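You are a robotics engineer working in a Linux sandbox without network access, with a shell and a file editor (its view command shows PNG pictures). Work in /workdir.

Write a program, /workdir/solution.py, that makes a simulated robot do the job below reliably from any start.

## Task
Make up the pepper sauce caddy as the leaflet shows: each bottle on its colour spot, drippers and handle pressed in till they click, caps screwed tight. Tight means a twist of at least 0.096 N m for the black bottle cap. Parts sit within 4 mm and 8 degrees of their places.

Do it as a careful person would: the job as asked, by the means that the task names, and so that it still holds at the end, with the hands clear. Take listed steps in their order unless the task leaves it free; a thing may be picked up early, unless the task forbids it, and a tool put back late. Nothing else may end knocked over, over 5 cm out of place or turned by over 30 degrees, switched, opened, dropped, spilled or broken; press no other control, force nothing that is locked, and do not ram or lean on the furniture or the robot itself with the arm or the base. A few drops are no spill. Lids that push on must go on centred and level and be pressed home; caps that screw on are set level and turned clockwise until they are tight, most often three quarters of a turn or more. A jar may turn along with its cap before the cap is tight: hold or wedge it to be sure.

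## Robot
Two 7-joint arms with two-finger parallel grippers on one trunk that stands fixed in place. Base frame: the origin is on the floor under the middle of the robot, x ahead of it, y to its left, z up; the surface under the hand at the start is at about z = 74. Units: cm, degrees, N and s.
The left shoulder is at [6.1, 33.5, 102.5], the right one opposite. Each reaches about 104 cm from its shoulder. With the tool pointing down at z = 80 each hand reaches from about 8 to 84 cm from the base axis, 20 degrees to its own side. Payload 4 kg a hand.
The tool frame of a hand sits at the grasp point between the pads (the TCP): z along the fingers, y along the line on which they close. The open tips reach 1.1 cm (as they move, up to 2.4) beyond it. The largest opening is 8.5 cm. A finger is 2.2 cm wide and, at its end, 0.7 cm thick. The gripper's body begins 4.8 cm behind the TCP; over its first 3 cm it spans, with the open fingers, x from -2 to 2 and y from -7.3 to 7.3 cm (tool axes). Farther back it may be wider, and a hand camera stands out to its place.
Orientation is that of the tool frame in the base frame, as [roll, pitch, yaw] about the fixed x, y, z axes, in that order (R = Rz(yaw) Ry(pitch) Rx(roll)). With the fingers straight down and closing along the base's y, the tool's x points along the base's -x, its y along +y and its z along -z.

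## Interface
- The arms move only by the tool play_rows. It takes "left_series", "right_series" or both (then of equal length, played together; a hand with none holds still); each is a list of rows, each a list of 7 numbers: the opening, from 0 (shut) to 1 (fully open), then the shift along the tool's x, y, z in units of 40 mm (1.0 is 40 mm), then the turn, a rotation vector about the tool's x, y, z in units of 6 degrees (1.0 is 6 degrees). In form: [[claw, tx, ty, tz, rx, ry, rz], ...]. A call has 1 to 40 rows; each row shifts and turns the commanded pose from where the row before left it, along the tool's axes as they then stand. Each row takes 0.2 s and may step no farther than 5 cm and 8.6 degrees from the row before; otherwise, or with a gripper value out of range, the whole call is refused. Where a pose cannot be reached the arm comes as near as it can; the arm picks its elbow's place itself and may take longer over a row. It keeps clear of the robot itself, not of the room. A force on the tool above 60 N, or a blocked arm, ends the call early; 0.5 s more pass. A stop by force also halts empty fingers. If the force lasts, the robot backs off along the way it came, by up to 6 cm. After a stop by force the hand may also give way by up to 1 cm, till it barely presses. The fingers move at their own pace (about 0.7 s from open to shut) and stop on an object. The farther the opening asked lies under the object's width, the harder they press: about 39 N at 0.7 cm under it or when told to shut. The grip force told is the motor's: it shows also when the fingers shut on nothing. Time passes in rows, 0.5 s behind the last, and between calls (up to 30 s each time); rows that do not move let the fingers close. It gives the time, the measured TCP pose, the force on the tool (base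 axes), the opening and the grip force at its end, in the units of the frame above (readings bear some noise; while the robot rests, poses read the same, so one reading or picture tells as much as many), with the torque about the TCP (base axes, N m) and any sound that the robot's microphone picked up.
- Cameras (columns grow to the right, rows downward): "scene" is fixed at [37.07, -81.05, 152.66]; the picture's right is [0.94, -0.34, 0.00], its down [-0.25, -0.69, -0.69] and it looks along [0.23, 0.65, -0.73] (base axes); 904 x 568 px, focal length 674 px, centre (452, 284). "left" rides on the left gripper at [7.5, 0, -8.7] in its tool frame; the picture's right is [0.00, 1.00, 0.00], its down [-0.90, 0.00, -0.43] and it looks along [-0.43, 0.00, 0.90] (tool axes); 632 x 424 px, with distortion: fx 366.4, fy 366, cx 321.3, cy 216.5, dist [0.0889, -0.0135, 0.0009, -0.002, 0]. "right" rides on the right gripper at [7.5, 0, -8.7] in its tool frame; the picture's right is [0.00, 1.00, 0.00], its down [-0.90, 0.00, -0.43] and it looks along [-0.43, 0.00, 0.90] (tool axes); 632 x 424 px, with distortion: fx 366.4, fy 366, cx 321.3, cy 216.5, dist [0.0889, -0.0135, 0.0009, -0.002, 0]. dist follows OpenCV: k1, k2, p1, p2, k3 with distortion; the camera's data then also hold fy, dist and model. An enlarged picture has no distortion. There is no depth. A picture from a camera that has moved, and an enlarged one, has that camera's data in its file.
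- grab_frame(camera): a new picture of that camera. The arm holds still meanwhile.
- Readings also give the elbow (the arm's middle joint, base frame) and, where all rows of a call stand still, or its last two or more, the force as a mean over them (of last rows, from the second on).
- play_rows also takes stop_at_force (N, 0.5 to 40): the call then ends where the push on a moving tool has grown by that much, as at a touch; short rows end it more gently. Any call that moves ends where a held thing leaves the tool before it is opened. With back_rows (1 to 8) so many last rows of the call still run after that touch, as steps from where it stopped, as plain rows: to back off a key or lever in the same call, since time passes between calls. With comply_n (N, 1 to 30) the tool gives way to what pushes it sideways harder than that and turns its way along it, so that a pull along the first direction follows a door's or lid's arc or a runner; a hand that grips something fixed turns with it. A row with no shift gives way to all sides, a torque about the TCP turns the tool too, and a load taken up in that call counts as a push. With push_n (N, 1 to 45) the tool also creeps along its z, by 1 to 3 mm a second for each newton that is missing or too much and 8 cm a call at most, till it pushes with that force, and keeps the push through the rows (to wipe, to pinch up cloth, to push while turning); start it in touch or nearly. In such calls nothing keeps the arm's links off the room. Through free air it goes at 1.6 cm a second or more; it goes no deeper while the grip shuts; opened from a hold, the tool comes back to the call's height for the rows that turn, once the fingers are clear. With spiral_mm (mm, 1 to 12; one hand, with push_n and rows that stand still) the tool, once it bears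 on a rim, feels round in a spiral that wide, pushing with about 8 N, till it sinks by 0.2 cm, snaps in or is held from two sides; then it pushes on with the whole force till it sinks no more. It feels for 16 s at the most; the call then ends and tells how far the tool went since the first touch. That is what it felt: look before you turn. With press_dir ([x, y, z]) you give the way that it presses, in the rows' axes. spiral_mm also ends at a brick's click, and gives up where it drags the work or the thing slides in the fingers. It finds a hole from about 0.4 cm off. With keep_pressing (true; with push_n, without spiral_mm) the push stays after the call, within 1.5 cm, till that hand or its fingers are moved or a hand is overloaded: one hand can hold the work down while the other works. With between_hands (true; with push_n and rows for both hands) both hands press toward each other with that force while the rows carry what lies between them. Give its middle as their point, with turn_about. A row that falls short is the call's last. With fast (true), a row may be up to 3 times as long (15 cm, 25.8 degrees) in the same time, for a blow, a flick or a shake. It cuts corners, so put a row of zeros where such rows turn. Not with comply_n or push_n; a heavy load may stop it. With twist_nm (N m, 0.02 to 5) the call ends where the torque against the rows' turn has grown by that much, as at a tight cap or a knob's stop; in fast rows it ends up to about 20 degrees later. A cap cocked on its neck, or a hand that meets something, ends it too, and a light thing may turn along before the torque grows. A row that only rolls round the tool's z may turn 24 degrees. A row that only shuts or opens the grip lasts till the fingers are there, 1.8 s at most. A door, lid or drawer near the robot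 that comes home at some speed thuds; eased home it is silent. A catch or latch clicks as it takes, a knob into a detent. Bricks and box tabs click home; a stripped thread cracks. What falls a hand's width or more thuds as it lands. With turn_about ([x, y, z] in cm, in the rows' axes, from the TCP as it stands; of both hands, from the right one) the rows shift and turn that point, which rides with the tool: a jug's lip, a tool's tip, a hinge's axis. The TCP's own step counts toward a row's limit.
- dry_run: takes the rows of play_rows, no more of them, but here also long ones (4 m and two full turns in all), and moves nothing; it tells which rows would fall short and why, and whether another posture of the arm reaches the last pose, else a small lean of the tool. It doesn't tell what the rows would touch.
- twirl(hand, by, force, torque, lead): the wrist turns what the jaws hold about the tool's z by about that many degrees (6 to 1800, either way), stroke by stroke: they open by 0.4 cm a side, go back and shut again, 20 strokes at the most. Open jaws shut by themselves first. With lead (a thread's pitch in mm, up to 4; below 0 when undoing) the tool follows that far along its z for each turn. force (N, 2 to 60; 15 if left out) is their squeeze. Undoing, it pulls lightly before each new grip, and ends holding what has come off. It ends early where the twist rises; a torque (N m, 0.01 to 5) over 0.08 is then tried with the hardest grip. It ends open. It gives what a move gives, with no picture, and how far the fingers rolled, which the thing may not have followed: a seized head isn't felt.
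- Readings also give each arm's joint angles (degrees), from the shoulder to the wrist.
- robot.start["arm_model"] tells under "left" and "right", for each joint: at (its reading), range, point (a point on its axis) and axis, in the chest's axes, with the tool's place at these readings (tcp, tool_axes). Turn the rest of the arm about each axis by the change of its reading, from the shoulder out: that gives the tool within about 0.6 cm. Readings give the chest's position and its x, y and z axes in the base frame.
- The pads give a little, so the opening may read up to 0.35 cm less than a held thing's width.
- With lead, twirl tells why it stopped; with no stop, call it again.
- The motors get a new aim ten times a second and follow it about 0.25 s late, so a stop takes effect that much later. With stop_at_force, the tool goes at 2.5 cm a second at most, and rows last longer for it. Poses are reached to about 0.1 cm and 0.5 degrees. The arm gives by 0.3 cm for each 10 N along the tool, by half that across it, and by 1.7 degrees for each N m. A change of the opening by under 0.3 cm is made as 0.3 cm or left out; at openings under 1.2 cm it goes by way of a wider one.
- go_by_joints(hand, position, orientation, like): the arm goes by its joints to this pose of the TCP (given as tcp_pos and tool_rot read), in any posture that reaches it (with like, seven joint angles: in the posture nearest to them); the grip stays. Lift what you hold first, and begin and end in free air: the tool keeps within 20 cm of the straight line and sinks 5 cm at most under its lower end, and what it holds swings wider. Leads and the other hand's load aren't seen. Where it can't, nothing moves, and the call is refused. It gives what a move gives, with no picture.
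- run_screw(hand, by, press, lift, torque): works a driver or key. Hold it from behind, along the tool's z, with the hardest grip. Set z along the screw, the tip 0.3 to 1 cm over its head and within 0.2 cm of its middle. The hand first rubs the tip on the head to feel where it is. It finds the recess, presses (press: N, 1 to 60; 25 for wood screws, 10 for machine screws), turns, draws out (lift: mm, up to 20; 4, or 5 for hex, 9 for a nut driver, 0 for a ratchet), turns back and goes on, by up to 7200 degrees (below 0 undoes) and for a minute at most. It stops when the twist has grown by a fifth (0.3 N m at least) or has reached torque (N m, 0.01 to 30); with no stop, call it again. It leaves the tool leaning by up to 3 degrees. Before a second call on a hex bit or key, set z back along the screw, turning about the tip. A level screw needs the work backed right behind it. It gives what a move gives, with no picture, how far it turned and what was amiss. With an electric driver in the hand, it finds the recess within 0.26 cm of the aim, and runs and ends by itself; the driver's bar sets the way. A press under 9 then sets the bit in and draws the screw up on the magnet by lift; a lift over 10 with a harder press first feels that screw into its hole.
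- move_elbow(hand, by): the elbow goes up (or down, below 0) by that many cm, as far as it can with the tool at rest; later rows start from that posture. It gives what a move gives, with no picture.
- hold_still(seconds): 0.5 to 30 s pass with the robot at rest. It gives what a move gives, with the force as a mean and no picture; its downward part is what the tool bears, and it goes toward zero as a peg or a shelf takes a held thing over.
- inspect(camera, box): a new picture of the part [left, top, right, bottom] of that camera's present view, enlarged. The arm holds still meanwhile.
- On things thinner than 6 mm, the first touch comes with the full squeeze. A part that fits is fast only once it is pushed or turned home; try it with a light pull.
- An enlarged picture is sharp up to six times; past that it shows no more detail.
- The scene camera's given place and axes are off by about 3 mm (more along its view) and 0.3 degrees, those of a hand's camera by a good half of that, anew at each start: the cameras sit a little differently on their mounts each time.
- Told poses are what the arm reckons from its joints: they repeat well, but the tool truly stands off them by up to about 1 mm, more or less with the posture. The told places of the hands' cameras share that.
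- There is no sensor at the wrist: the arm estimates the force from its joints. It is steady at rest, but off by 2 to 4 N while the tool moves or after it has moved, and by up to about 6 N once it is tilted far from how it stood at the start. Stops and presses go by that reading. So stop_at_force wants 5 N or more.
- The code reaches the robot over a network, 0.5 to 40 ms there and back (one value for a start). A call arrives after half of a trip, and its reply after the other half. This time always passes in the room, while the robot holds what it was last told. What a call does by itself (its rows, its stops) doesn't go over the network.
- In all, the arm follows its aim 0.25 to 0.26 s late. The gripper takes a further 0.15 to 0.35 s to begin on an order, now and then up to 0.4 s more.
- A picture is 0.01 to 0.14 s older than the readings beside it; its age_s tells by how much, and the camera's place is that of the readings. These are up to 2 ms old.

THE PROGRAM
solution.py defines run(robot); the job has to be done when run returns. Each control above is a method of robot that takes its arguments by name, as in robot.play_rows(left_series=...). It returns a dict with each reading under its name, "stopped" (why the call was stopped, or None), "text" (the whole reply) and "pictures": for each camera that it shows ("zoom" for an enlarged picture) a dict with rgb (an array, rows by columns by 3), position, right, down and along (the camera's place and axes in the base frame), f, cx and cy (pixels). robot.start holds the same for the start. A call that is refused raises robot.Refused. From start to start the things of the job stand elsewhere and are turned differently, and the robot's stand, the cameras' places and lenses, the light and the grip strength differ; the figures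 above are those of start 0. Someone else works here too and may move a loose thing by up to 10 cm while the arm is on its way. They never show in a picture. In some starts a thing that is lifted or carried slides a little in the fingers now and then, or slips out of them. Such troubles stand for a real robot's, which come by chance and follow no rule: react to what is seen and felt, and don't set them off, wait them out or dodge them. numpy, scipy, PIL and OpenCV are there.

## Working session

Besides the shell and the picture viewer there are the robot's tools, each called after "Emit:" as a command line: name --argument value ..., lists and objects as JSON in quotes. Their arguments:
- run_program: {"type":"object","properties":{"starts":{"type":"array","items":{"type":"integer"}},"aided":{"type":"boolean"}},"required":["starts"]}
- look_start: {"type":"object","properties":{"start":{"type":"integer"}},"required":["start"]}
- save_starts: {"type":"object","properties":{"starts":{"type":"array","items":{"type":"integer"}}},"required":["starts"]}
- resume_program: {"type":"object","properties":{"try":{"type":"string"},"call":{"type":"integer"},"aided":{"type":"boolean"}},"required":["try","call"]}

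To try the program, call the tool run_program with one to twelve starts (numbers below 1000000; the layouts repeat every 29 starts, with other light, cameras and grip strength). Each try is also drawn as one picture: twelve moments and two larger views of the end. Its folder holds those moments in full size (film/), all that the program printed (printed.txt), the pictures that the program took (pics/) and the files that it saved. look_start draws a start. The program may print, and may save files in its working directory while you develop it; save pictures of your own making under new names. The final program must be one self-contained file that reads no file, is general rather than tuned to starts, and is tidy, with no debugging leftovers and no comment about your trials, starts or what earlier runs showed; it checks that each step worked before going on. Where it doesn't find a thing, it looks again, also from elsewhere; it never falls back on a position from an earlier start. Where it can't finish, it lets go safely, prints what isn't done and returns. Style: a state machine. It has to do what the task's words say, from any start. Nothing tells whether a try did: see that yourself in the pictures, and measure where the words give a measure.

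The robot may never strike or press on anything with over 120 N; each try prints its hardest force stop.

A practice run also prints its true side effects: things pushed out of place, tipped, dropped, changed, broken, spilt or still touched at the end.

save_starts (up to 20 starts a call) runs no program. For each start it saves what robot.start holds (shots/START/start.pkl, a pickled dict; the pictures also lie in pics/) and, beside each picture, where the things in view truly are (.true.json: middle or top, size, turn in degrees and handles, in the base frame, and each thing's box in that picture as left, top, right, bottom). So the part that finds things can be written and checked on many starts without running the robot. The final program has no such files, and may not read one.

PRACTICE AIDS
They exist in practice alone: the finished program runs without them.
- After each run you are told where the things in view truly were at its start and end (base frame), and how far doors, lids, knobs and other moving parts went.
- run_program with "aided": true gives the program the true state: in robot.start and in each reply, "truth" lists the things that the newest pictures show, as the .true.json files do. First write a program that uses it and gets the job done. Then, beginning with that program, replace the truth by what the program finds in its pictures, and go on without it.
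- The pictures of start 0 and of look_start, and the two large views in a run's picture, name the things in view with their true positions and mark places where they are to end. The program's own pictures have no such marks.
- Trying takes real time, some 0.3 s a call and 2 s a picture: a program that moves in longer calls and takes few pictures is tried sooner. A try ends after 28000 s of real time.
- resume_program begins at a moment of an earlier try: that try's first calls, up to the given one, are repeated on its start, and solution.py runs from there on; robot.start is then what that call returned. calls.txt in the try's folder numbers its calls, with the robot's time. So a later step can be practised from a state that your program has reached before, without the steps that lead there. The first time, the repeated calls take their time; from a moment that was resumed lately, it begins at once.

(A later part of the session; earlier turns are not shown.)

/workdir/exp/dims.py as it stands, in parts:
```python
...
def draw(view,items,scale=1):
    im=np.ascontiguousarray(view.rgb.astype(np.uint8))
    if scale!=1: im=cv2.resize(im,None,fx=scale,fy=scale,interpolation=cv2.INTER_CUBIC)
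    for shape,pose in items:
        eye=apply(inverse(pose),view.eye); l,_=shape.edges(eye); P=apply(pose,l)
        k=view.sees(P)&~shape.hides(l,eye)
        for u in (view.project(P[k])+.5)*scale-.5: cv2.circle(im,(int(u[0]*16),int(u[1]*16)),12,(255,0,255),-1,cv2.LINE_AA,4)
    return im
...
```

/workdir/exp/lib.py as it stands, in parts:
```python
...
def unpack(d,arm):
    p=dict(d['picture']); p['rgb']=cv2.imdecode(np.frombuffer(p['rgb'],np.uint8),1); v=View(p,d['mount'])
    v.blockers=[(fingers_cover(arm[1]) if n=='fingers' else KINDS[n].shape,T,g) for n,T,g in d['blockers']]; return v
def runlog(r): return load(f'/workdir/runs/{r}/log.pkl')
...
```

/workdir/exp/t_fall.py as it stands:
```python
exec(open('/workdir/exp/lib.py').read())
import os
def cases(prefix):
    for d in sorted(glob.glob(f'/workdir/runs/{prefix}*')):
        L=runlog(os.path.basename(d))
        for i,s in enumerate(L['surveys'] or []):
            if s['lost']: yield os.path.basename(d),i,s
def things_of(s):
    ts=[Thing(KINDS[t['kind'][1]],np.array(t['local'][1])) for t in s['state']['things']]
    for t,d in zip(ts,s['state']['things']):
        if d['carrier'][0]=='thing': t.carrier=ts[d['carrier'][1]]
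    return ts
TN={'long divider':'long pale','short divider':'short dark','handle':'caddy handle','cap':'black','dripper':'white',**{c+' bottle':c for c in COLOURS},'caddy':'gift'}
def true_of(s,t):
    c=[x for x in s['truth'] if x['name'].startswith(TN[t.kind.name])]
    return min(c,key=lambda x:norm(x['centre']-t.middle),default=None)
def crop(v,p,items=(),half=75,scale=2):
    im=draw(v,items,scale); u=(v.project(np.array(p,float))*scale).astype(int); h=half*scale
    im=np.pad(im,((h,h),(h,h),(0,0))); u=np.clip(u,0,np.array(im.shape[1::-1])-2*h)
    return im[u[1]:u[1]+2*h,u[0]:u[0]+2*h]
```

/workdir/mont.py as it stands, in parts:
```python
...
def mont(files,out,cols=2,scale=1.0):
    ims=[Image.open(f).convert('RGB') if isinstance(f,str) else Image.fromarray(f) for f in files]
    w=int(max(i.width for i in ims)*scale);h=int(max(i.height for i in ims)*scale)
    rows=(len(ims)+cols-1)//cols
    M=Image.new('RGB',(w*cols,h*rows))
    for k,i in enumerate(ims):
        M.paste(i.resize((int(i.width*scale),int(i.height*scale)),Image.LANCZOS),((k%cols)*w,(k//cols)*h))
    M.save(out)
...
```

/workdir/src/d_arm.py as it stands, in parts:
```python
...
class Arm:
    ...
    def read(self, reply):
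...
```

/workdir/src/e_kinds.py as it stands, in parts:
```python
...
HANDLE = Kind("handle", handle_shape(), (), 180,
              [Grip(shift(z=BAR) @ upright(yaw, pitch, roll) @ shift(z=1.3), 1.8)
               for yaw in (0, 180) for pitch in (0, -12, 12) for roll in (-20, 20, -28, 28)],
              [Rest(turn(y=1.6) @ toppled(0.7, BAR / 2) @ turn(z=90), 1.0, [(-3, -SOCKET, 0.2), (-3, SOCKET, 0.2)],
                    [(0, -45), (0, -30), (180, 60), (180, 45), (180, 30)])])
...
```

Emit:
run_program --starts '[66,67,68,69,70,71]' --aided true

```text
start 66: the program ran to its end; ended at 578 s after 327 calls; force stops 0; side effects: none; picture: runs/021_start66/film.png
truly, at the start (base frame, cm): gift caddy middle [65.7, -4.6, 76.6], turned -42.0 degrees; long pale divider middle [67.1, 22.1, 76.6], turned -86.0 degrees; short dark divider middle [71.6, 22.4, 76.6], turned -86.0 degrees; red sauce bottle middle [55.7, 37.2, 79.6], turned 97.0 degrees; yellow sauce bottle middle [41.7, 24.5, 79.6], turned 87.0 degrees; green sauce bottle middle [49.5, 6.8, 79.6], turned 161.0 degrees; brown sauce bottle middle [44.1, -2.8, 79.6], turned -78.0 degrees; white dripper middle [43.7, -43.1, 75.0], turned 115.0 degrees; black bottle cap middle [41.3, -22.0, 75.6], turned -106.0 degrees; white dripper middle [66.9, -18.7, 75.0], turned 165.0 degrees; black bottle cap middle [49.5, -9.8, 75.6], turned 176.0 degrees; white dripper middle [65.9, -32.8, 75.0], turned -136.0 degrees; black bottle cap middle [70.1, -37.6, 75.6], turned 94.0 degrees; white dripper middle [73.4, -20.1, 75.0], turned 67.0 degrees; black bottle cap middle [57.3, -18.8, 75.6], turned 87.0 degrees; caddy handle middle [76.1, 22.8, 82.3], turned -86.0 degrees
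truly, at the end (base frame, cm): gift caddy middle [36.1, 12.1, 76.6], turned -30.0 degrees; long pale divider middle [36.1, 12.1, 77.0], turned 150.0 degrees; short dark divider middle [36.0, 12.0, 77.0], turned -120.0 degrees; red sauce bottle middle [55.7, 37.2, 79.6], turned 97.0 degrees; yellow sauce bottle middle [37.1, 8.4, 80.4], turned 60.0 degrees; green sauce bottle middle [35.0, 15.7, 80.4], turned 150.0 degrees; brown sauce bottle middle [39.6, 13.1, 80.4], turned -31.0 degrees; white dripper middle [43.7, -43.1, 75.0], turned 115.0 degrees; black bottle cap middle [41.3, -22.0, 75.6], turned -106.0 degrees; white dripper middle [66.9, -18.7, 75.0], turned 165.0 degrees; black bottle cap middle [49.5, -9.8, 75.6], turned 176.0 degrees; white dripper middle [65.9, -32.8, 75.0], turned -136.0 degrees; black bottle cap middle [70.1, -37.6, 75.6], turned 94.0 degrees; white dripper middle [73.4, -20.1, 75.0], turned 67.0 degrees; black bottle cap middle [57.3, -18.8, 75.6], turned 87.0 degrees; caddy handle middle [36.1, 12.1, 82.8], turned -31.0 degrees
Trouble: the long divider was dropped
Trouble: the green bottle was dropped
Trouble: the yellow bottle was dropped
Trouble: the handle was dropped
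Trouble: the handle is not where it was

start 67: the program ran to its end; ended at 906 s after 482 calls; force stops 0; side effects: none; picture: runs/021_start67/film.png
truly, at the start (base frame, cm): gift caddy middle [46.1, 17.2, 76.6], turned 79.0 degrees; long pale divider middle [63.3, 12.0, 76.6], turned -53.0 degrees; short dark divider middle [66.9, 14.8, 76.6], turned -53.0 degrees; red sauce bottle middle [55.4, 31.0, 79.6], turned 159.0 degrees; yellow sauce bottle middle [82.9, 20.4, 79.6], turned -153.0 degrees; green sauce bottle middle [83.6, 3.6, 79.6], turned -72.0 degrees; brown sauce bottle middle [44.9, 44.2, 79.6], turned 101.0 degrees; white dripper middle [76.0, -8.5, 75.0], turned -74.0 degrees; black bottle cap middle [73.1, -14.9, 75.6], turned -92.0 degrees; white dripper middle [68.4, -3.7, 75.0], turned -45.0 degrees; black bottle cap middle [79.8, -16.3, 75.6], turned 99.0 degrees; white dripper middle [75.6, -29.6, 75.0], turned 33.0 degrees; black bottle cap middle [57.9, -38.8, 75.6], turned 4.0 degrees; white dripper middle [70.1, -42.2, 75.0], turned 163.0 degrees; black bottle cap middle [56.5, -8.9, 75.6], turned 35.0 degrees; caddy handle middle [70.4, 17.5, 82.3], turned -53.0 degrees
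truly, at the end (base frame, cm): gift caddy middle [42.1, 9.9, 76.6], turned 60.0 degrees; long pale divider middle [42.1, 9.8, 77.0], turned -120.0 degrees; short dark divider middle [42.1, 9.8, 77.0], turned 150.0 degrees; red sauce bottle middle [55.4, 31.0, 79.6], turned 159.0 degrees; yellow sauce bottle middle [45.8, 10.7, 80.4], turned -120.0 degrees; green sauce bottle middle [38.5, 8.8, 80.4], turned 60.0 degrees; brown sauce bottle middle [41.1, 13.5, 80.4], turned 60.0 degrees; white dripper middle [76.0, -8.5, 75.0], turned -74.0 degrees; black bottle cap middle [73.1, -14.9, 75.6], turned -92.0 degrees; white dripper middle [68.4, -3.7, 75.0], turned -45.0 degrees; black bottle cap middle [79.8, -16.3, 75.6], turned 99.0 degrees; white dripper middle [75.6, -29.6, 75.0], turned 33.0 degrees; black bottle cap middle [57.9, -38.8, 75.6], turned 4.0 degrees; white dripper middle [70.1, -42.2, 75.0], turned 163.0 degrees; black bottle cap middle [56.5, -8.9, 75.6], turned 35.0 degrees; caddy handle middle [61.6, 14.6, 76.4], turned -60.0 degrees
Trouble: the long divider was dropped
Trouble: the short divider was dropped
Trouble: the short divider has swung in the fingers
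Trouble: the green bottle slipped out of the fingers
Trouble: the green bottle was dropped
Trouble: the yellow bottle was dropped
Trouble: the handle was dropped
Trouble: the handle slipped out of the fingers
Trouble: the handle is not plain to see in the fingers
Trouble: the handle is not plain to see in the fingers
Trouble: the handle is not plain to see in the fingers
Trouble: the handle is not plain to see in the fingers
Trouble: the handle is not plain to see in the fingers
Trouble: the handle is not plain to see in the fingers
Trouble: the handle is not plain to see in the fingers
Trouble: the handle is not plain to see in the fingers
Trouble: the handle is not plain to see in the fingers
Trouble: the handle is not plain to see in the fingers
Trouble: the handle is not plain to see in the fingers
Trouble: the handle is not plain to see in the fingers
Not done: handle

start 68: the program ran to its end; ended at 674 s after 360 calls; force stops 0; side effects: none; picture: runs/021_start68/film.png
truly, at the start (base frame, cm): gift caddy middle [44.9, 9.4, 76.6], turned -57.0 degrees; long pale divider middle [73.8, 21.2, 76.6], turned -92.0 degrees; short dark divider middle [78.3, 21.0, 76.6], turned -92.0 degrees; red sauce bottle middle [75.9, 36.4, 79.6], turned 165.0 degrees; yellow sauce bottle middle [53.1, 44.0, 79.6], turned 138.0 degrees; green sauce bottle middle [38.9, 41.4, 79.6], turned -163.0 degrees; brown sauce bottle middle [61.2, 29.8, 79.6], turned -1.0 degrees; white dripper middle [51.8, -28.7, 75.0], turned -180.0 degrees; black bottle cap middle [51.4, -20.4, 75.6], turned 37.0 degrees; white dripper middle [72.1, -26.9, 75.0], turned -2.0 degrees; black bottle cap middle [46.0, -6.9, 75.6], turned -77.0 degrees; white dripper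 middle [67.3, 13.9, 75.0], turned 137.0 degrees; black bottle cap middle [41.2, -13.0, 75.6], turned 64.0 degrees; white dripper middle [59.1, -3.8, 75.0], turned -120.0 degrees; black bottle cap middle [69.9, -19.4, 75.6], turned 79.0 degrees; caddy handle middle [82.8, 20.9, 82.3], turned -92.0 degrees
truly, at the end (base frame, cm): gift caddy middle [45.0, 9.3, 76.6], turned -57.0 degrees; long pale divider middle [45.0, 9.3, 77.0], turned 123.0 degrees; short dark divider middle [45.1, 9.3, 77.0], turned -147.0 degrees; red sauce bottle middle [75.9, 36.4, 79.6], turned 165.0 degrees; yellow sauce bottle middle [44.3, 5.7, 80.4], turned -58.0 degrees; green sauce bottle middle [45.7, 13.0, 80.4], turned -148.0 degrees; brown sauce bottle middle [48.6, 8.5, 80.4], turned -58.0 degrees; white dripper middle [51.8, -28.7, 75.0], turned -180.0 degrees; black bottle cap middle [51.4, -20.4, 75.6], turned 37.0 degrees; white dripper middle [72.1, -26.9, 75.0], turned -2.0 degrees; black bottle cap middle [46.0, -6.9, 75.6], turned -77.0 degrees; white dripper middle [67.3, 13.9, 75.0], turned 137.0 degrees; black bottle cap middle [41.2, -13.0, 75.6], turned 64.0 degrees; white dripper middle [59.1, -3.8, 75.0], turned -120.0 degrees; black bottle cap middle [69.9, -19.4, 75.6], turned 79.0 degrees; caddy handle middle [45.0, 9.3, 82.8], turned 123.0 degrees
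Trouble: the brown bottle was dropped
Trouble: the green bottle was dropped
Trouble: the yellow bottle was dropped
Trouble: the handle was dropped

start 69: the program ran to its end; ended at 1007 s after 515 calls; force stops 0; side effects: none; picture: runs/021_start69/film.png
truly, at the start (base frame, cm): gift caddy middle [52.5, -4.4, 76.6], turned -16.0 degrees; long pale divider middle [62.7, 25.6, 76.6], turned -105.0 degrees; short dark divider middle [67.1, 24.4, 76.6], turned -105.0 degrees; red sauce bottle middle [51.0, 34.0, 79.6], turned 44.0 degrees; yellow sauce bottle middle [45.9, 27.3, 79.6], turned -177.0 degrees; green sauce bottle middle [39.2, 14.6, 79.6], turned 132.0 degrees; brown sauce bottle middle [81.8, 27.4, 79.6], turned 74.0 degrees; white dripper middle [50.0, 8.3, 75.0], turned 166.0 degrees; black bottle cap middle [67.7, -25.9, 75.6], turned -45.0 degrees; white dripper middle [67.7, -9.1, 75.0], turned -72.0 degrees; black bottle cap middle [29.9, -35.0, 75.6], turned 174.0 degrees; white dripper middle [67.8, -43.1, 75.0], turned 77.0 degrees; black bottle cap middle [69.4, -31.1, 75.6], turned -6.0 degrees; white dripper middle [47.1, -17.6, 75.0], turned 148.0 degrees; black bottle cap middle [44.2, -35.7, 75.6], turned 22.0 degrees; caddy handle middle [71.4, 23.2, 82.3], turned -105.0 degrees
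truly, at the end (base frame, cm): gift caddy middle [52.5, -4.5, 76.6], turned -16.0 degrees; long pale divider middle [52.5, -4.5, 77.0], turned 164.0 degrees; short dark divider middle [52.5, -4.5, 77.0], turned -106.0 degrees; red sauce bottle middle [51.0, 34.0, 79.6], turned 44.0 degrees; yellow sauce bottle middle [54.4, -7.7, 80.4], turned -106.0 degrees; green sauce bottle middle [50.5, -1.1, 80.4], turned 163.0 degrees; brown sauce bottle middle [55.7, -2.8, 80.4], turned 163.0 degrees; white dripper middle [50.0, 8.3, 75.0], turned 166.0 degrees; black bottle cap middle [67.7, -25.9, 75.6], turned -45.0 degrees; white dripper middle [67.7, -9.1, 75.0], turned -72.0 degrees; black bottle cap middle [29.9, -35.0, 75.6], turned 174.0 degrees; white dripper middle [67.8, -43.1, 75.0], turned 77.0 degrees; black bottle cap middle [69.4, -31.1, 75.6], turned -6.0 degrees; white dripper middle [47.1, -17.6, 75.0], turned 148.0 degrees; black bottle cap middle [44.2, -35.7, 75.6], turned 22.0 degrees; caddy handle middle [48.5, 32.3, 82.0], turned -109.0 degrees
Trouble: the brown bottle was dropped
Trouble: the brown bottle slipped out of the fingers
Trouble: the green bottle slipped out of the fingers
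Trouble: the yellow bottle was dropped
Trouble: the handle was dropped
Trouble: the way is out of the right arm's reach
Trouble: the way is out of the right arm's reach
Trouble: the rack is not where it was
Trouble: the right arm fell short by 8.0 cm and 0 degrees
Trouble: the right arm fell short by 4.0 cm and 0 degrees
Trouble: the right arm fell short by 4.0 cm and 0 degrees
Trouble: the right arm fell short by 4.0 cm and 0 degrees
Trouble: the right arm fell short by 4.0 cm and 0 degrees
Trouble: the right arm fell short by 4.0 cm and 0 degrees
Trouble: the right arm fell short by 4.0 cm and 0 degrees
Trouble: the right arm fell short by 3.7 cm and 0 degrees
Trouble: the way is out of the right arm's reach
Not done: handle

start 70: the program ran to its end; ended at 654 s after 365 calls; force stops 0; side effects: none; picture: runs/021_start70/film.png
truly, at the start (base frame, cm): gift caddy middle [48.6, -7.2, 76.6], turned -132.0 degrees; long pale divider middle [60.6, 17.9, 76.6], turned -94.0 degrees; short dark divider middle [65.1, 17.7, 76.6], turned -94.0 degrees; red sauce bottle middle [80.3, 23.2, 79.6], turned -151.0 degrees; yellow sauce bottle middle [38.9, 40.7, 79.6], turned 104.0 degrees; green sauce bottle middle [70.0, 35.2, 79.6], turned -7.0 degrees; brown sauce bottle middle [56.5, 41.9, 79.6], turned 34.0 degrees; white dripper middle [52.6, 6.9, 75.0], turned -6.0 degrees; black bottle cap middle [52.2, -51.5, 75.6], turned 162.0 degrees; white dripper middle [54.3, -28.9, 75.0], turned -4.0 degrees; black bottle cap middle [68.2, -10.2, 75.6], turned -172.0 degrees; white dripper middle [71.4, -19.8, 75.0], turned 169.0 degrees; black bottle cap middle [70.2, -42.2, 75.6], turned 39.0 degrees; white dripper middle [69.2, -15.0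, 75.0], turned -70.0 degrees; black bottle cap middle [44.5, -23.2, 75.6], turned -95.0 degrees; caddy handle middle [69.6, 17.4, 82.3], turned -94.0 degrees
truly, at the end (base frame, cm): gift caddy middle [48.7, -7.3, 76.6], turned -132.0 degrees; long pale divider middle [48.7, -7.3, 77.0], turned -132.0 degrees; short dark divider middle [48.7, -7.3, 77.0], turned 138.0 degrees; red sauce bottle middle [80.3, 23.4, 79.6], turned -152.0 degrees; yellow sauce bottle middle [44.9, -7.5, 80.4], turned 48.0 degrees; green sauce bottle middle [52.6, -7.2, 80.4], turned -42.0 degrees; brown sauce bottle middle [48.8, -11.1, 80.4], turned -43.0 degrees; white dripper middle [52.6, 6.9, 75.0], turned -6.0 degrees; black bottle cap middle [52.2, -51.5, 75.6], turned 162.0 degrees; white dripper middle [54.3, -28.9, 75.0], turned -4.0 degrees; black bottle cap middle [68.2, -10.2, 75.6], turned -172.0 degrees; white dripper middle [71.4, -19.8, 75.0], turned 169.0 degrees; black bottle cap middle [70.2, -42.2, 75.6], turned 39.0 degrees; white dripper middle [69.2, -15.0, 75.0], turned -70.0 degrees; black bottle cap middle [44.5, -23.2, 75.6], turned -95.0 degrees; caddy handle middle [48.7, -7.3, 82.8], turned -132.0 degrees
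Trouble: the brown bottle was dropped
Trouble: the green bottle was dropped
Trouble: the yellow bottle was dropped
Trouble: the handle was dropped

start 71: the program ran to its end; ended at 450 s after 181 calls; force stops 0; side effects: none; picture: runs/021_start71/film.png
truly, at the start (base frame, cm): gift caddy middle [51.3, 6.6, 76.6], turned 123.0 degrees; long pale divider middle [59.9, 36.3, 76.6], turned -114.0 degrees; short dark divider middle [64.0, 34.5, 76.6], turned -114.0 degrees; red sauce bottle middle [75.7, 11.5, 79.6], turned 141.0 degrees; yellow sauce bottle middle [73.5, 49.9, 79.6], turned -13.0 degrees; green sauce bottle middle [78.9, 3.0, 79.6], turned 133.0 degrees; brown sauce bottle middle [44.4, 44.1, 79.6], turned -15.0 degrees; white dripper middle [82.7, -16.5, 75.0], turned 78.0 degrees; black bottle cap middle [72.5, -11.1, 75.6], turned -64.0 degrees; white dripper middle [50.2, -7.2, 75.0], turned -39.0 degrees; black bottle cap middle [60.1, -35.3, 75.6], turned -100.0 degrees; white dripper middle [58.0, -16.3, 75.0], turned 5.0 degrees; black bottle cap middle [68.1, 4.0, 75.6], turned -66.0 degrees; white dripper middle [72.9, -24.4, 75.0], turned 27.0 degrees; black bottle cap middle [36.6, -21.8, 75.6], turned -165.0 degrees; caddy handle middle [68.2, 32.7, 82.3], turned -114.0 degrees
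truly, at the end (base frame, cm): gift caddy middle [51.3, 6.6, 76.6], turned 123.0 degrees; long pale divider middle [51.3, 6.6, 77.0], turned 123.0 degrees; short dark divider middle [50.9, -23.9, 79.3], turned -29.0 degrees; red sauce bottle middle [75.7, 11.5, 79.6], turned 141.0 degrees; yellow sauce bottle middle [73.5, 49.9, 79.6], turned -13.0 degrees; green sauce bottle middle [78.9, 3.0, 79.6], turned 133.0 degrees; brown sauce bottle middle [44.4, 44.1, 79.6], turned -15.0 degrees; white dripper middle [82.7, -16.5, 75.0], turned 78.0 degrees; black bottle cap middle [72.5, -11.1, 75.6], turned -64.0 degrees; white dripper middle [50.2, -7.2, 75.0], turned -39.0 degrees; black bottle cap middle [60.1, -35.3, 75.6], turned -100.0 degrees; white dripper middle [58.0, -16.3, 75.0], turned 5.0 degrees; black bottle cap middle [68.1, 4.0, 75.6], turned -66.0 degrees; white dripper middle [72.9, -24.4, 75.0], turned 27.0 degrees; black bottle cap middle [36.6, -21.8, 75.6], turned -165.0 degrees; caddy handle middle [64.2, 34.3, 82.4], turned -114.0 degrees
Trouble: the short divider was dropped
Trouble: no clear grip on the short divider
Not done: short divider
Not done: brown bottle
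Not done: green bottle
Not done: yellow bottle
Not done: handle
```

```bash
cd /workdir; awk '/FORCED/{f=1} f' runs/021_start71/log.txt | grep "TROUBLE\|FORCED\|plan\|search found\|see \|load \|set_down" | cut -c1-200 | head -40
```

```text
[57 104s] FORCED DROP 1 at [64.49 34.59 83.14]
[57 104s] TROUBLE the short divider was dropped
[71 134s] search found short divider at [61.18 33.79 75.76] up [ 0.   -1.   -0.01] true short dar d[-0.18 -0.09  0.24] tilt90
[71 134s] plan == short divider: left lean 89 at [63.16 32.84]
[90 203s] search found short divider at [56.25 36.02 75.82] up [ 0.   -1.   -0.03] true short dar d[-0.15 -0.12  0.18] tilt90
[90 203s] plan == set down: left lean 30 at [58.26 35.12] -> [ 49.09 -22.9   79.34] up [1. 0. 0.] lean 60
[93 223s]    #6 see short divider sup 0.90 [ 0.06  0.01  0.04  1.63 -0.01  0.22] true short dar d[-2.14  0.71 -0.28] yaw0 tilt90
[100 240s]    #7 load short divider sup 0.61 [-0.24  0.02  0.03 -0.05 -0.11 -0.  ] true short dar d[ 1.79 -1.08 -5.35] yaw28 tilt91
[106 248s] set_down left [ 0.01 -0.02  0.09 -0.04  0.37 -0.39] misses 0
[109 251s]    #8 see short divider sup 0.94 [-0.06  0.    0.02  0.33  0.09  0.19] true short dar d[ 1.79 -0.99 -5.28] yaw25 tilt90
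[109 251s] plan == set down: right lean 30 at [ 49.09 -22.9 ] -> [ 54. -24.  74.] up [0. 0. 1.] lean 60
[116 268s]    #9 see short divider sup 0.93 [  -0.24   -0.12    4.26 -179.61    0.14    0.98] true short dar d[-1.95  1.02 -5.1 ] yaw9 tilt90
[116 268s] plan == set down: left lean 31 at [ 52.85 -24.92] -> [ 51. -27.  74.] up [0. 0. 1.] lean 60
[123 288s]    #10 see short divider sup 0.89 [  -0.06   -0.04    4.04 -179.99    0.06   -0.29] true short dar d[ 1.58 -0.94 -5.  ] yaw5 tilt90
[123 288s] plan == set down: right lean 29 at [ 49.32 -22.96] -> [ 54. -24.  74.] up [0. 0. 1.] lean 60
[129 305s]    #11 see short divider sup 0.95 [  0.03  -0.04   3.96 179.97  -0.05   0.02] true short dar d[-1.88  0.98 -5.08] yaw7 tilt90
[129 305s] plan == set down: left lean 31 at [ 52.78 -24.88] -> [ 51. -27.  74.] up [0. 0. 1.] lean 60
[135 322s]    #12 see short divider sup 0.87 [  -0.04   -0.08    4.12 -179.98    0.03    1.18] true short dar d[ 1.74 -0.98 -4.98] yaw-32 tilt90
[135 322s] plan == set down: right lean 30 at [ 49.16 -22.92] -> [ 54. -24.  74.] up [0. 0. 1.] lean 60
[141 339s]    #13 see short divider sup 0.95 [   0.1    -0.12    4.12 -179.97   -0.01    1.24] true short dar d[-1.9   0.95 -5.08] yaw5 tilt90
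[141 339s] plan == set down: left lean 31 at [ 52.8  -24.85] -> [ 51. -27.  74.] up [0. 0. 1.] lean 60
[147 356s]    #14 see short divider sup 0.90 [  -0.04   -0.09    3.98 -179.99    0.      0.04] true short dar d[ 1.6  -0.94 -4.98] yaw5 tilt90
[147 356s] plan == set down: right lean 29 at [ 49.3  -22.96] -> [ 54. -24.  74.] up [0. 0. 1.] lean 60
[153 374s]    #15 see short divider sup 0.95 [  0.01  -0.06   4.01 179.91  -0.01  -0.07] true short dar d[-1.92  1.   -5.04] yaw5 tilt90
[153 374s] plan == set down: left lean 31 at [ 52.82 -24.9 ] -> [ 51. -27.  74.] up [0. 0. 1.] lean 60
[159 392s]    #16 see short divider sup 0.89 [  -0.02   -0.05    4.   -179.91    0.01    0.14] true short dar d[ 1.59 -0.94 -4.96] yaw5 tilt90
[159 392s] plan == set down: right lean 29 at [ 49.31 -22.96] -> [ 54. -24.  74.] up [0. 0. 1.] lean 60
[166 410s]    #17 see short divider sup 0.95 [  0.05  -0.06   3.96 179.9   -0.06  -0.15] true short dar d[-1.88  0.97 -5.07] yaw7 tilt90
[166 410s] plan == set down: left lean 31 at [ 52.78 -24.87] -> [ 51. -27.  74.] up [0. 0. 1.] lean 60
[173 428s]    #18 see short divider sup 0.90 [  -0.02   -0.07    3.93 -179.93    0.06    0.21] true short dar d[ 1.57 -0.92 -4.99] yaw5 tilt90
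[173 428s] plan == set down: right lean 29 at [ 49.33 -22.98] -> [ 54. -24.  74.] up [0. 0. 1.] lean 60
[179 445s]    #19 see short divider sup 0.95 [  0.02  -0.05   3.96 179.97  -0.03  -0.15] true short dar d[-1.9   0.99 -5.06] yaw6 tilt90
[179 445s] TROUBLE no clear grip on the short divider
```

```bash
cd /workdir && for s in 67 69; do echo == $s; awk '/== handle/{f=1} f' runs/021_start$s/log.txt | grep -v "locate\|push_n" | cut -c1-215 | head -34; done
```

```text
== 67
[373 719s] plan == handle: left lean 20 at [70.3  17.46]
[376 723s]    #48 see handle sup 0.79 [ 0.09  0.1  -0.07 -0.25 -0.   -0.31] true caddy han d[-0.04  0.05  0.07] yaw0 tilt0
[380 730s] take w 1.76 g 25.9 F [-0.1 -0.4 -0.7]
[381 731s] FORCED DROP 0 at [70.4  17.57 77.23]
[381 731s] TROUBLE the handle was dropped
[396 760s] search found handle at [69.99 16.65 82.54] up [0.   0.35 0.94] true caddy han d[ 1.01  1.35 -0.24] tilt7
[396 760s] plan == put back: left lean 8 at [67.82 15.04]
[399 786s]    #49 see handle sup 0.56 [-0.25 -0.43  0.02 -1.46  0.3  -0.09] true caddy han d[ 2.71  2.91 -0.79] yaw0 tilt7
[403 792s]      play_rows {} off [ 0.55  0.41 -4.2 ] F [-0.1 -1.2 -1.3] T [ 0.31 -0.25 -0.17] w 0.23 | stopped in row 3 (left hand): the held thing left the tool; the commanded pose is now the measured one | 
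[403 792s] TROUBLE the handle slipped out of the fingers
[417 817s] search found handle at [72.09 17.99 82.15] up [-0.    0.02  1.  ] true caddy han d[-0.59 -0.39  0.15] tilt7
[417 817s] plan == handle: left lean 19 at [71.94 17.85]
[420 840s]    #50 see handle sup 0.54 [ 0.01 -0.04 -0.05 -0.    0.   -0.07] true caddy han d[-0.46 -0.28  0.  ] yaw0 tilt7
[424 847s] take w 1.76 g 26.3 F [ 1.  -1.1 -3.4]
[432 856s]    #51 load handle sup 0.31 [ 0.54 -2.13  0.42  8.14  1.7   0.02] true caddy han d[ 2.34 -2.22  2.77] yaw-0 tilt3
[432 856s] TROUBLE the handle is not plain to see in the fingers
[437 866s]    #52 load handle sup 0.30 [ 0.07  0.34  0.31 -0.32  3.25  1.54] true caddy han d[-0.86 -0.26  3.46] yaw1 tilt4
[437 866s] TROUBLE the handle is not plain to see in the fingers
[441 868s]    #53 load handle sup 0.33 [-0.08  0.72  0.4  -1.39  2.02  0.51] true caddy han d[-0.42 -0.19  3.64] yaw0 tilt3
[441 868s] TROUBLE the handle is not plain to see in the fingers
[445 872s]    #54 load handle sup 0.28 [-0.07  0.93  0.9  -1.71  0.96 -0.03] true caddy han d[-0.37 -0.13  4.22] yaw-1 tilt3
[445 872s] TROUBLE the handle is not plain to see in the fingers
[449 875s]    #55 load handle sup 0.29 [ 0.32  0.51  0.22 -0.67  3.44  0.48] true caddy han d[-0.79  0.05  3.44] yaw0 tilt3
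[449 875s] TROUBLE the handle is not plain to see in the fingers
[453 878s]    #56 load handle sup 0.28 [ 0.32  0.45  0.21 -0.45  3.49  0.45] true caddy han d[-0.82  0.1   3.38] yaw1 tilt4
[453 878s] TROUBLE the handle is not plain to see in the fingers
[457 880s]    #57 load handle sup 0.35 [ 0.05  0.27 -0.74 -0.24  3.37  0.59] true caddy han d[-0.45 -0.04  2.44] yaw0 tilt4
[457 880s] TROUBLE the handle is not plain to see in the fingers
[461 883s]    #58 load handle sup 0.32 [ 0.35  0.72  1.22 -0.79  3.34 -0.18] true caddy han d[-0.71  0.04  4.55] yaw-0 tilt3
[461 883s] TROUBLE the handle is not plain to see in the fingers
[465 885s]    #59 load handle sup 0.34 [ 0.32  0.65  1.09 -0.6   3.38  0.27] true caddy han d[-0.91 -0.02  4.23] yaw0 tilt4
[465 885s] TROUBLE the handle is not plain to see in the fingers
[469 888s]    #60 load handle sup 0.34 [ 0.36  0.66  1.22 -0.48  3.43 -0.02] true caddy han d[-0.92  0.04  4.39] yaw0 tilt4
[469 888s] TROUBLE the handle is not plain to see in the fingers
== 69
[380 746s] plan == handle: left lean 20 at [71.35 23.22]
[383 749s]    #41 see handle sup 0.81 [-0.08 -0.3  -0.07 -0.26  0.   -0.3 ] true caddy han d[ 0.22 -0.08  0.07] yaw0 tilt0
[388 757s] take w 1.75 g 24.9 F [-1.   2.3 -0.3]
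[390 759s]      play_rows {} off [-0.13  0.1   0.02] F [-1.3  3.9  1.6] T [-0.68  0.01 -0.38] w 2.45 | None | heard: thud, thud
[390 759s] FORCED DROP 2 at [71.   23.47 87.84]
[390 759s] TROUBLE the handle was dropped
[404 786s] search found handle at [77.26 20.44 76.36] up [-0.01 -0.98 -0.2 ] true caddy han d[ 0.24 -0.14 -0.06] tilt101
[404 786s] plan == set down: left lean 17 at [70.9  24.68] -> [43.52 18.   74.49] up [ 0.   -1.    0.03] lean 30
[407 813s]    #42 see handle sup 0.85 [ 0.05 -0.09  0.05 -0.64  0.08 -0.2 ] true divider r d[-4.02 -0.1  -4.03] yaw19 tilt0
[412 822s] take w 1.0 g 24.5 F [1.2 0.3 0.3]
[416 829s]    #43 load handle sup 0.88 [-0.14 -0.14 -0.14 -0.74  0.95  0.09] true caddy han d[-8.13 -0.16 -2.81] yaw-0 tilt89
[422 837s]      play_rows {'stop_at_force': 9} off [ 0.07 -0.    1.13] F [-3.8 -0.4  2.6] T [ 0.15 -0.59 -0.06] w 1.0 | stopped in row 17 (left hand): the force on the tool changed by as much as was asked; the comma
[422 837s] set_down left [-0.01 -0.06 -0.04  0.26 -0.04 -0.08] misses 0
[425 840s]    #44 see handle sup 0.82 [-0.   -0.11  0.16 -0.36  0.07  0.01] true caddy han d[-7.96 -0.1  -1.01] yaw0 tilt88
[425 840s] plan == put back: right lean 45 at [43.52 18.  ]
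[428 846s]     dry_run right hand would fall short: row 25, 26, 27 (row 25: the arm would meet the other arm; short by 3.0 cm and 0.0 degrees; no clear posture reaches the last pose from here; it does with the tool 
[428 846s] TROUBLE the way is out of the right arm's reach
[441 868s] search found handle at [35.41 17.87 74.92] up [-0.01 -1.    0.03] true caddy han d[-0.01  0.03 -0.22] tilt88
[441 868s] plan == put back: right lean 45 at [43.22 17.85]
[442 868s]     dry_run right hand would fall short: row 15, 16, 17, 18 (row 15: the arm would meet the other arm; short by 1.0 cm and 0.0 degrees; no clear posture reaches the last pose from here; it does with the t
[442 868s] TROUBLE the way is out of the right arm's reach
[456 917s] search found handle at [35.39 17.87 74.9 ] up [-0.   -1.    0.04] true caddy han d[ 0.01  0.03 -0.2 ] tilt88
[456 917s] plan == put back: right lean 30 at [43.2  17.86]
[460 943s]    #45 see handle sup 0.84 [-0.03  0.06 -0.07 -0.27 -0.03 -0.15] true caddy han d[-7.86  0.07 -0.96] yaw0 tilt88
[464 951s] take w 1.0 g 23.8 F [-0.1  0.6 -1.8]
[468 960s]    #46 load handle sup 0.55 [-0.01  0.   -0.09 -1.17 -1.27  0.34] true caddy han d[ 0.58 -0.07 -0.24] yaw-3 tilt1
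[469 960s]    #47 see rack sup 0.88 [-0.1  -0.2  -0.    0.   -0.   -0.71] true divider r d[ 0.07 -0.02  0.  ] yaw1 tilt0
[473 966s]      play_rows {'stop_at_force': 7} off [0.04 0.   0.65] F [ 0.1 -1.5 -0.1] T [ 0.3  -0.13  0.19] w 1.0 | stopped in row 11 (right hand): the force on the tool changed by as much as was asked; the command
[473 966s] enter left [-0.09 -0.03  1.96 -0.08  0.24 -0.12] misses 0
[475 967s]    #48 load handle sup 0.51 [-0.05 -0.07 -0.13  0.97 -0.32  0.09] true caddy han d[ 0.58 -0.27 -0.28] yaw-4 tilt1
[476 967s]    #49 see rack sup 0.95 [-0.05 -0.02  0.    0.   -0.    0.1 ] true divider r d[ 0.07 -0.07  0.  ] yaw1 tilt0
[483 975s]      play_rows {'stop_at_force': 7} off [-0.02 -0.02  0.66] F [-1.1 -0.7 -0.3] T [ 0.3  -0.34  0.02] w 1.0 | stopped in row 10 (right hand): the force on the tool changed by as much as was asked; the comm
[483 975s] enter left [-0.05 -0.01  1.94  0.    0.2  -0.17] misses 1
[485 976s]    #50 load handle sup 0.54 [ 0.    0.11  0.2  -1.75  0.12  0.3 ] true caddy han d[ 0.55 -0.12 -0.19] yaw-4 tilt1
```

```bash
cd /workdir && for s in 66 68 70; do echo == $s; awk '/== handle/{f=1} f' runs/021_start$s/log.txt | grep "TROUBLE\|FORCED\|plan\|search found\|enter \|load handle" | cut -c1-170; done; echo == 69; awk '/#50 load/{f=1} f' runs/021_start69/log.txt | grep -v "locate\|push_n" | cut -c1-190 | head -24
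```

```text
== 66
[238 412s] plan == handle: left lean 20 at [76.1  22.76]
[246 426s] FORCED DROP 0 at [76.03 22.63 77.41]
[246 426s] TROUBLE the handle was dropped
[260 444s] search found handle at [77.58 24.53 82.3 ] up [-0.03 -0.    1.  ] true caddy han d[-0.68 -1.63  0.  ] tilt7
[260 444s] plan == handle: left lean 23 at [77.56 24.74]
[263 467s] TROUBLE the handle is not where it was
[276 492s] search found handle at [77.22 22.17 81.81] up [0. 0. 1.] true caddy han d[-0.32  0.73  0.48] tilt7
[276 492s] plan == handle: left lean 20 at [77.22 22.17]
[291 528s]    #37 load handle sup 0.67 [ 0.09  1.84 -1.08 -7.19 -0.18 -0.06] true caddy han d[ 0.51  1.06 -0.17] yaw0 tilt7
[294 534s]    #39 load handle sup 0.73 [ 0.02  0.03  0.04 -0.18  0.11 -0.02] true caddy han d[-0.03  0.2   0.02] yaw0 tilt1
[303 541s]    #41 load handle sup 0.68 [ 0.04  0.09 -0.06 -0.38  0.26  0.07] true caddy han d[0.07 0.16 0.02] yaw-0 tilt0
[303 541s] enter left [ 0.12  0.09  1.76  0.35 -0.23 -0.48] misses 0
== 68
[229 424s] plan == handle: left lean 20 at [82.75 20.96]
[238 437s] FORCED DROP 1 at [81.57 21.19 85.17]
[238 437s] TROUBLE the handle was dropped
[252 462s] search found handle at [84.97 16.92 76.15] up [ 0.01 -0.99 -0.17] true caddy han d[ 0.13 -0.12 -0.15] tilt99
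[252 462s] plan == handle: left lean 80 at [83.28 24.44]
[272 522s] search found handle at [79.08 14.37 76.04] up [ 0.   -0.99 -0.16] true caddy han d[ 0.12 -0.17 -0.14] tilt99
[272 522s] plan == set down: left lean 4 at [76.63 21.69] -> [57.   28.48 74.49] up [ 0.   -1.    0.03] lean 15
[282 563s]    #35 load handle sup 0.81 [ 0.35 -0.14 -0.4  -1.93 -3.91 -0.25] true caddy han d[ 0.13  8.01 -2.51] yaw0 tilt89
[289 573s] plan == put back: left lean 45 at [57.   28.48]
[300 593s]    #38 load handle sup 0.89 [-0.32 -0.07  0.03 -0.08 -0.46 -0.1 ] true caddy han d[ 0.26 -0.04  0.08] yaw0 tilt0
[309 600s]    #40 load handle sup 0.86 [ 0.01  0.02 -0.03  0.1   0.08 -0.03] true caddy han d[ 0.17 -0.03 -0.05] yaw-0 tilt1
[309 600s] enter left [ 0.07 -0.04  1.15  0.11 -0.37  0.  ] misses 0
[313 607s] plan == handle: left lean 20 at [82.37 20.9 ]
[328 626s]    #43 load handle sup 0.61 [-0.12  0.26 -0.03 -1.   -0.15 -0.15] true caddy han d[ 0.23 -0.    0.02] yaw0 tilt1
[331 631s]    #45 load handle sup 0.70 [ 0.   -0.04  0.    0.01  0.02  0.06] true caddy han d[ 0.05 -0.14 -0.  ] yaw0 tilt0
[336 635s]    #47 load handle sup 0.68 [ 0.01 -0.09 -0.03  0.37  0.03  0.02] true caddy han d[-0.03 -0.11  0.01] yaw0 tilt0
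[336 635s] enter left [-0.06  0.    1.79 -0.28  0.28  0.07] misses 0
== 70
[240 435s] plan == handle: left lean 20 at [69.55 17.38]
[249 448s] FORCED DROP 1 at [69.8  17.35 86.23]
[249 448s] TROUBLE the handle was dropped
[264 480s] search found handle at [76.73 13.04 76.38] up [ 0.   -0.98 -0.17] true caddy han d[ 0.27 -0.14 -0.18] tilt101
[264 480s] plan == set down: right lean 48 at [69.88 16.55] -> [42.51  8.24 74.49] up [ 0.   -1.    0.03] lean 60
[279 535s]    #36 load handle sup 0.93 [ 0.38 -0.04  0.16 -0.62 -2.27 -0.97] true caddy han d[-6.66  3.93 -1.57] yaw-0 tilt88
[284 543s] plan == put back: right lean 30 at [42.51  8.24]
[294 564s]    #39 load handle sup 0.76 [-0.04 -0.16  0.07  0.03  0.02 -0.14] true caddy han d[ 0.06 -0.1  -0.02] yaw-0 tilt0
[303 572s]    #41 load handle sup 0.72 [ 0.01 -0.06  0.03  0.2   0.09  0.02] true caddy han d[-0.01 -0.13 -0.  ] yaw0 tilt1
[303 572s] enter left [-0.05  0.06  1.2   0.51  0.02 -0.15] misses 0
[307 578s] plan == handle: left lean 20 at [69.65 17.49]
[326 603s]    #44 load handle sup 0.61 [-0.21 -0.09 -0.18 -0.01 -0.5   0.03] true caddy han d[ 0.13 -0.05 -0.07] yaw-0 tilt0
[329 608s]    #46 load handle sup 0.72 [ 0.03 -0.03  0.07  0.16  0.14  0.04] true caddy han d[-0.01 -0.1  -0.02] yaw-0 tilt0
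[338 616s]    #48 load handle sup 0.69 [ 0.03 -0.14 -0.07  0.33  0.1  -0.06] true caddy han d[ 0.06 -0.21 -0.01] yaw0 tilt0
[338 616s] enter left [-0.07 -0.11  1.86 -0.28  0.17 -0.02] misses 0
== 69
[485 976s]    #50 load handle sup 0.54 [ 0.    0.11  0.2  -1.75  0.12  0.3 ] true caddy han d[ 0.55 -0.12 -0.19] yaw-4 tilt1
[486 976s]    #51 see rack sup 0.94 [-0.01 -0.02  0.    0.   -0.    0.06] true divider r d[ 0.08 -0.09  0.  ] yaw0 tilt0
[492 983s]      play_rows {'stop_at_force': 7} off [ 0.04 -0.04  0.63] F [-0.9 -0.7 -0.2] T [ 0.21 -0.21  0.06] w 1.0 | stopped in row 11 (right hand): the force on the tool changed by as mu
[492 983s] enter left [-0.05  0.15  1.91  0.22  0.19 -0.25] misses 2
[494 984s]    #52 load handle sup 0.48 [-0.05 -0.    0.1  -0.42 -0.04  0.21] true caddy han d[ 0.44 -0.21 -0.09] yaw-3 tilt0
[495 984s]    #53 see rack sup 0.93 [-0.03 -0.01 -0.    0.   -0.    0.12] true divider r d[ 0.09 -0.13  0.  ] yaw0 tilt0
[498 988s]      play_rows {'stop_at_force': 7} off [ 0.   -0.02  0.53] F [-0.5 -0.7 -0.2] T [ 0.09 -0.15  0.03] w 1.0 | stopped in row 11 (right hand): the force on the tool changed by as mu
[498 988s] enter left [-0.01 -0.01  1.83 -0.03  0.45 -0.12] misses 3
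[500 989s]    #54 load handle sup 0.44 [-0.06  0.04 -0.28 -0.06 -1.53  0.15] true caddy han d[ 0.94 -0.2  -0.13] yaw-3 tilt1
[501 989s]    #55 see rack sup 0.00 [ 0. -0.  0.  0. -0.  0.] true divider r d[ 0.09 -0.03  0.  ] yaw0 tilt0
[502 989s]    #56 see rack sup 0.28 [-1.2  -0.6   0.   -0.   -0.    4.04] true divider r d[ 0.35 -1.34  0.  ] yaw-4 tilt0
[502 989s] TROUBLE the rack is not where it was
[504 991s]     dry_run right hand would fall short: row 12 (row 12: the arm would meet the other arm; short by 1.5 cm and 0.0 degrees; another posture of the arm reaches the last pose)
[505 994s]      play_rows {} off [ 1.37 -0.34  7.87] F [-0.6 -0.3 -2.2] T [ 0.1  -0.26  0.11] w 1.0 | None | right hand out of reach, approached as far as the arm can: row 12 (row 12: the ar
[505 994s] TROUBLE the right arm fell short by 8.0 cm and 0 degrees
[506 995s]      play_rows {} off [-0.01  0.   -4.03] F [-0.9 -0.4 -2.1] T [ 0.13 -0.27  0.11] w 1.0 | None | right hand out of reach, approached as far as the arm can: row 1 (row 1: the arm 
[506 995s] TROUBLE the right arm fell short by 4.0 cm and 0 degrees
[507 996s]      play_rows {} off [ 0.    0.01 -3.98] F [-1.  -0.4 -2.1] T [ 0.12 -0.27  0.11] w 1.0 | None | right hand out of reach, approached as far as the arm can: row 1 (row 1: the arm 
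[507 996s] TROUBLE the right arm fell short by 4.0 cm and 0 degrees
[508 996s]      play_rows {} off [ 0.  0. -4.] F [-0.9 -0.4 -2.1] T [ 0.12 -0.27  0.12] w 1.0 | None | right hand out of reach, approached as far as the arm can: row 1 (row 1: the arm would 
[508 996s] TROUBLE the right arm fell short by 4.0 cm and 0 degrees
[509 997s]      play_rows {} off [ 0.01  0.   -4.  ] F [-1.  -0.4 -2.1] T [ 0.14 -0.29  0.12] w 1.0 | None | right hand out of reach, approached as far as the arm can: row 1 (row 1: the arm 
[509 997s] TROUBLE the right arm fell short by 4.0 cm and 0 degrees
[510 998s]      play_rows {} off [-0.01  0.   -4.  ] F [-0.9 -0.5 -2.1] T [ 0.14 -0.27  0.14] w 1.0 | None | right hand out of reach, approached as far as the arm can: row 1 (row 1: the arm 
```

```bash
cd /workdir && cat > exp/t_v.py <<'E'
exec(open('/workdir/exp/t_fall.py').read())
ims=[]
cs=list(cases('021_start67'))
for r,i,s in cs[-2:]:
    ts=things_of(s); t=ts[s['lost'][-1]]; tr=true_of(s,t); views=[unpack(*v) for v in s['views']]
    print(tr)
    ims+=[crop(v,np.array(tr['centre'])-[0,0,3],[],130,2) for k,v in enumerate(views[:3])]
L=runlog('021_start67')
for i in (50,51,52):
    f=L['fits'][i]; v=unpack(f['view'],f['arm']); ims.append(cv2.resize(draw(v,[(HANDLE.shape,f['after'])]),(520,350)))
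mont(ims,'/workdir/tmp/a.png',3,.85)
E
python3 exp/t_v.py | cut -c1-300
```

```text
{'name': 'caddy handle', 'centre': [71.0, 18.0, 82.3], 'size': [16.2, 1.8, 15.9], 'yaw': -53.0, 'tilt': 7, 'foot_top_z': [74.3, 90.3]}
{'name': 'caddy handle', 'centre': [71.5, 17.6, 82.3], 'size': [16.2, 1.8, 15.9], 'yaw': -55.0, 'tilt': 7, 'foot_top_z': [74.3, 90.3]}
```

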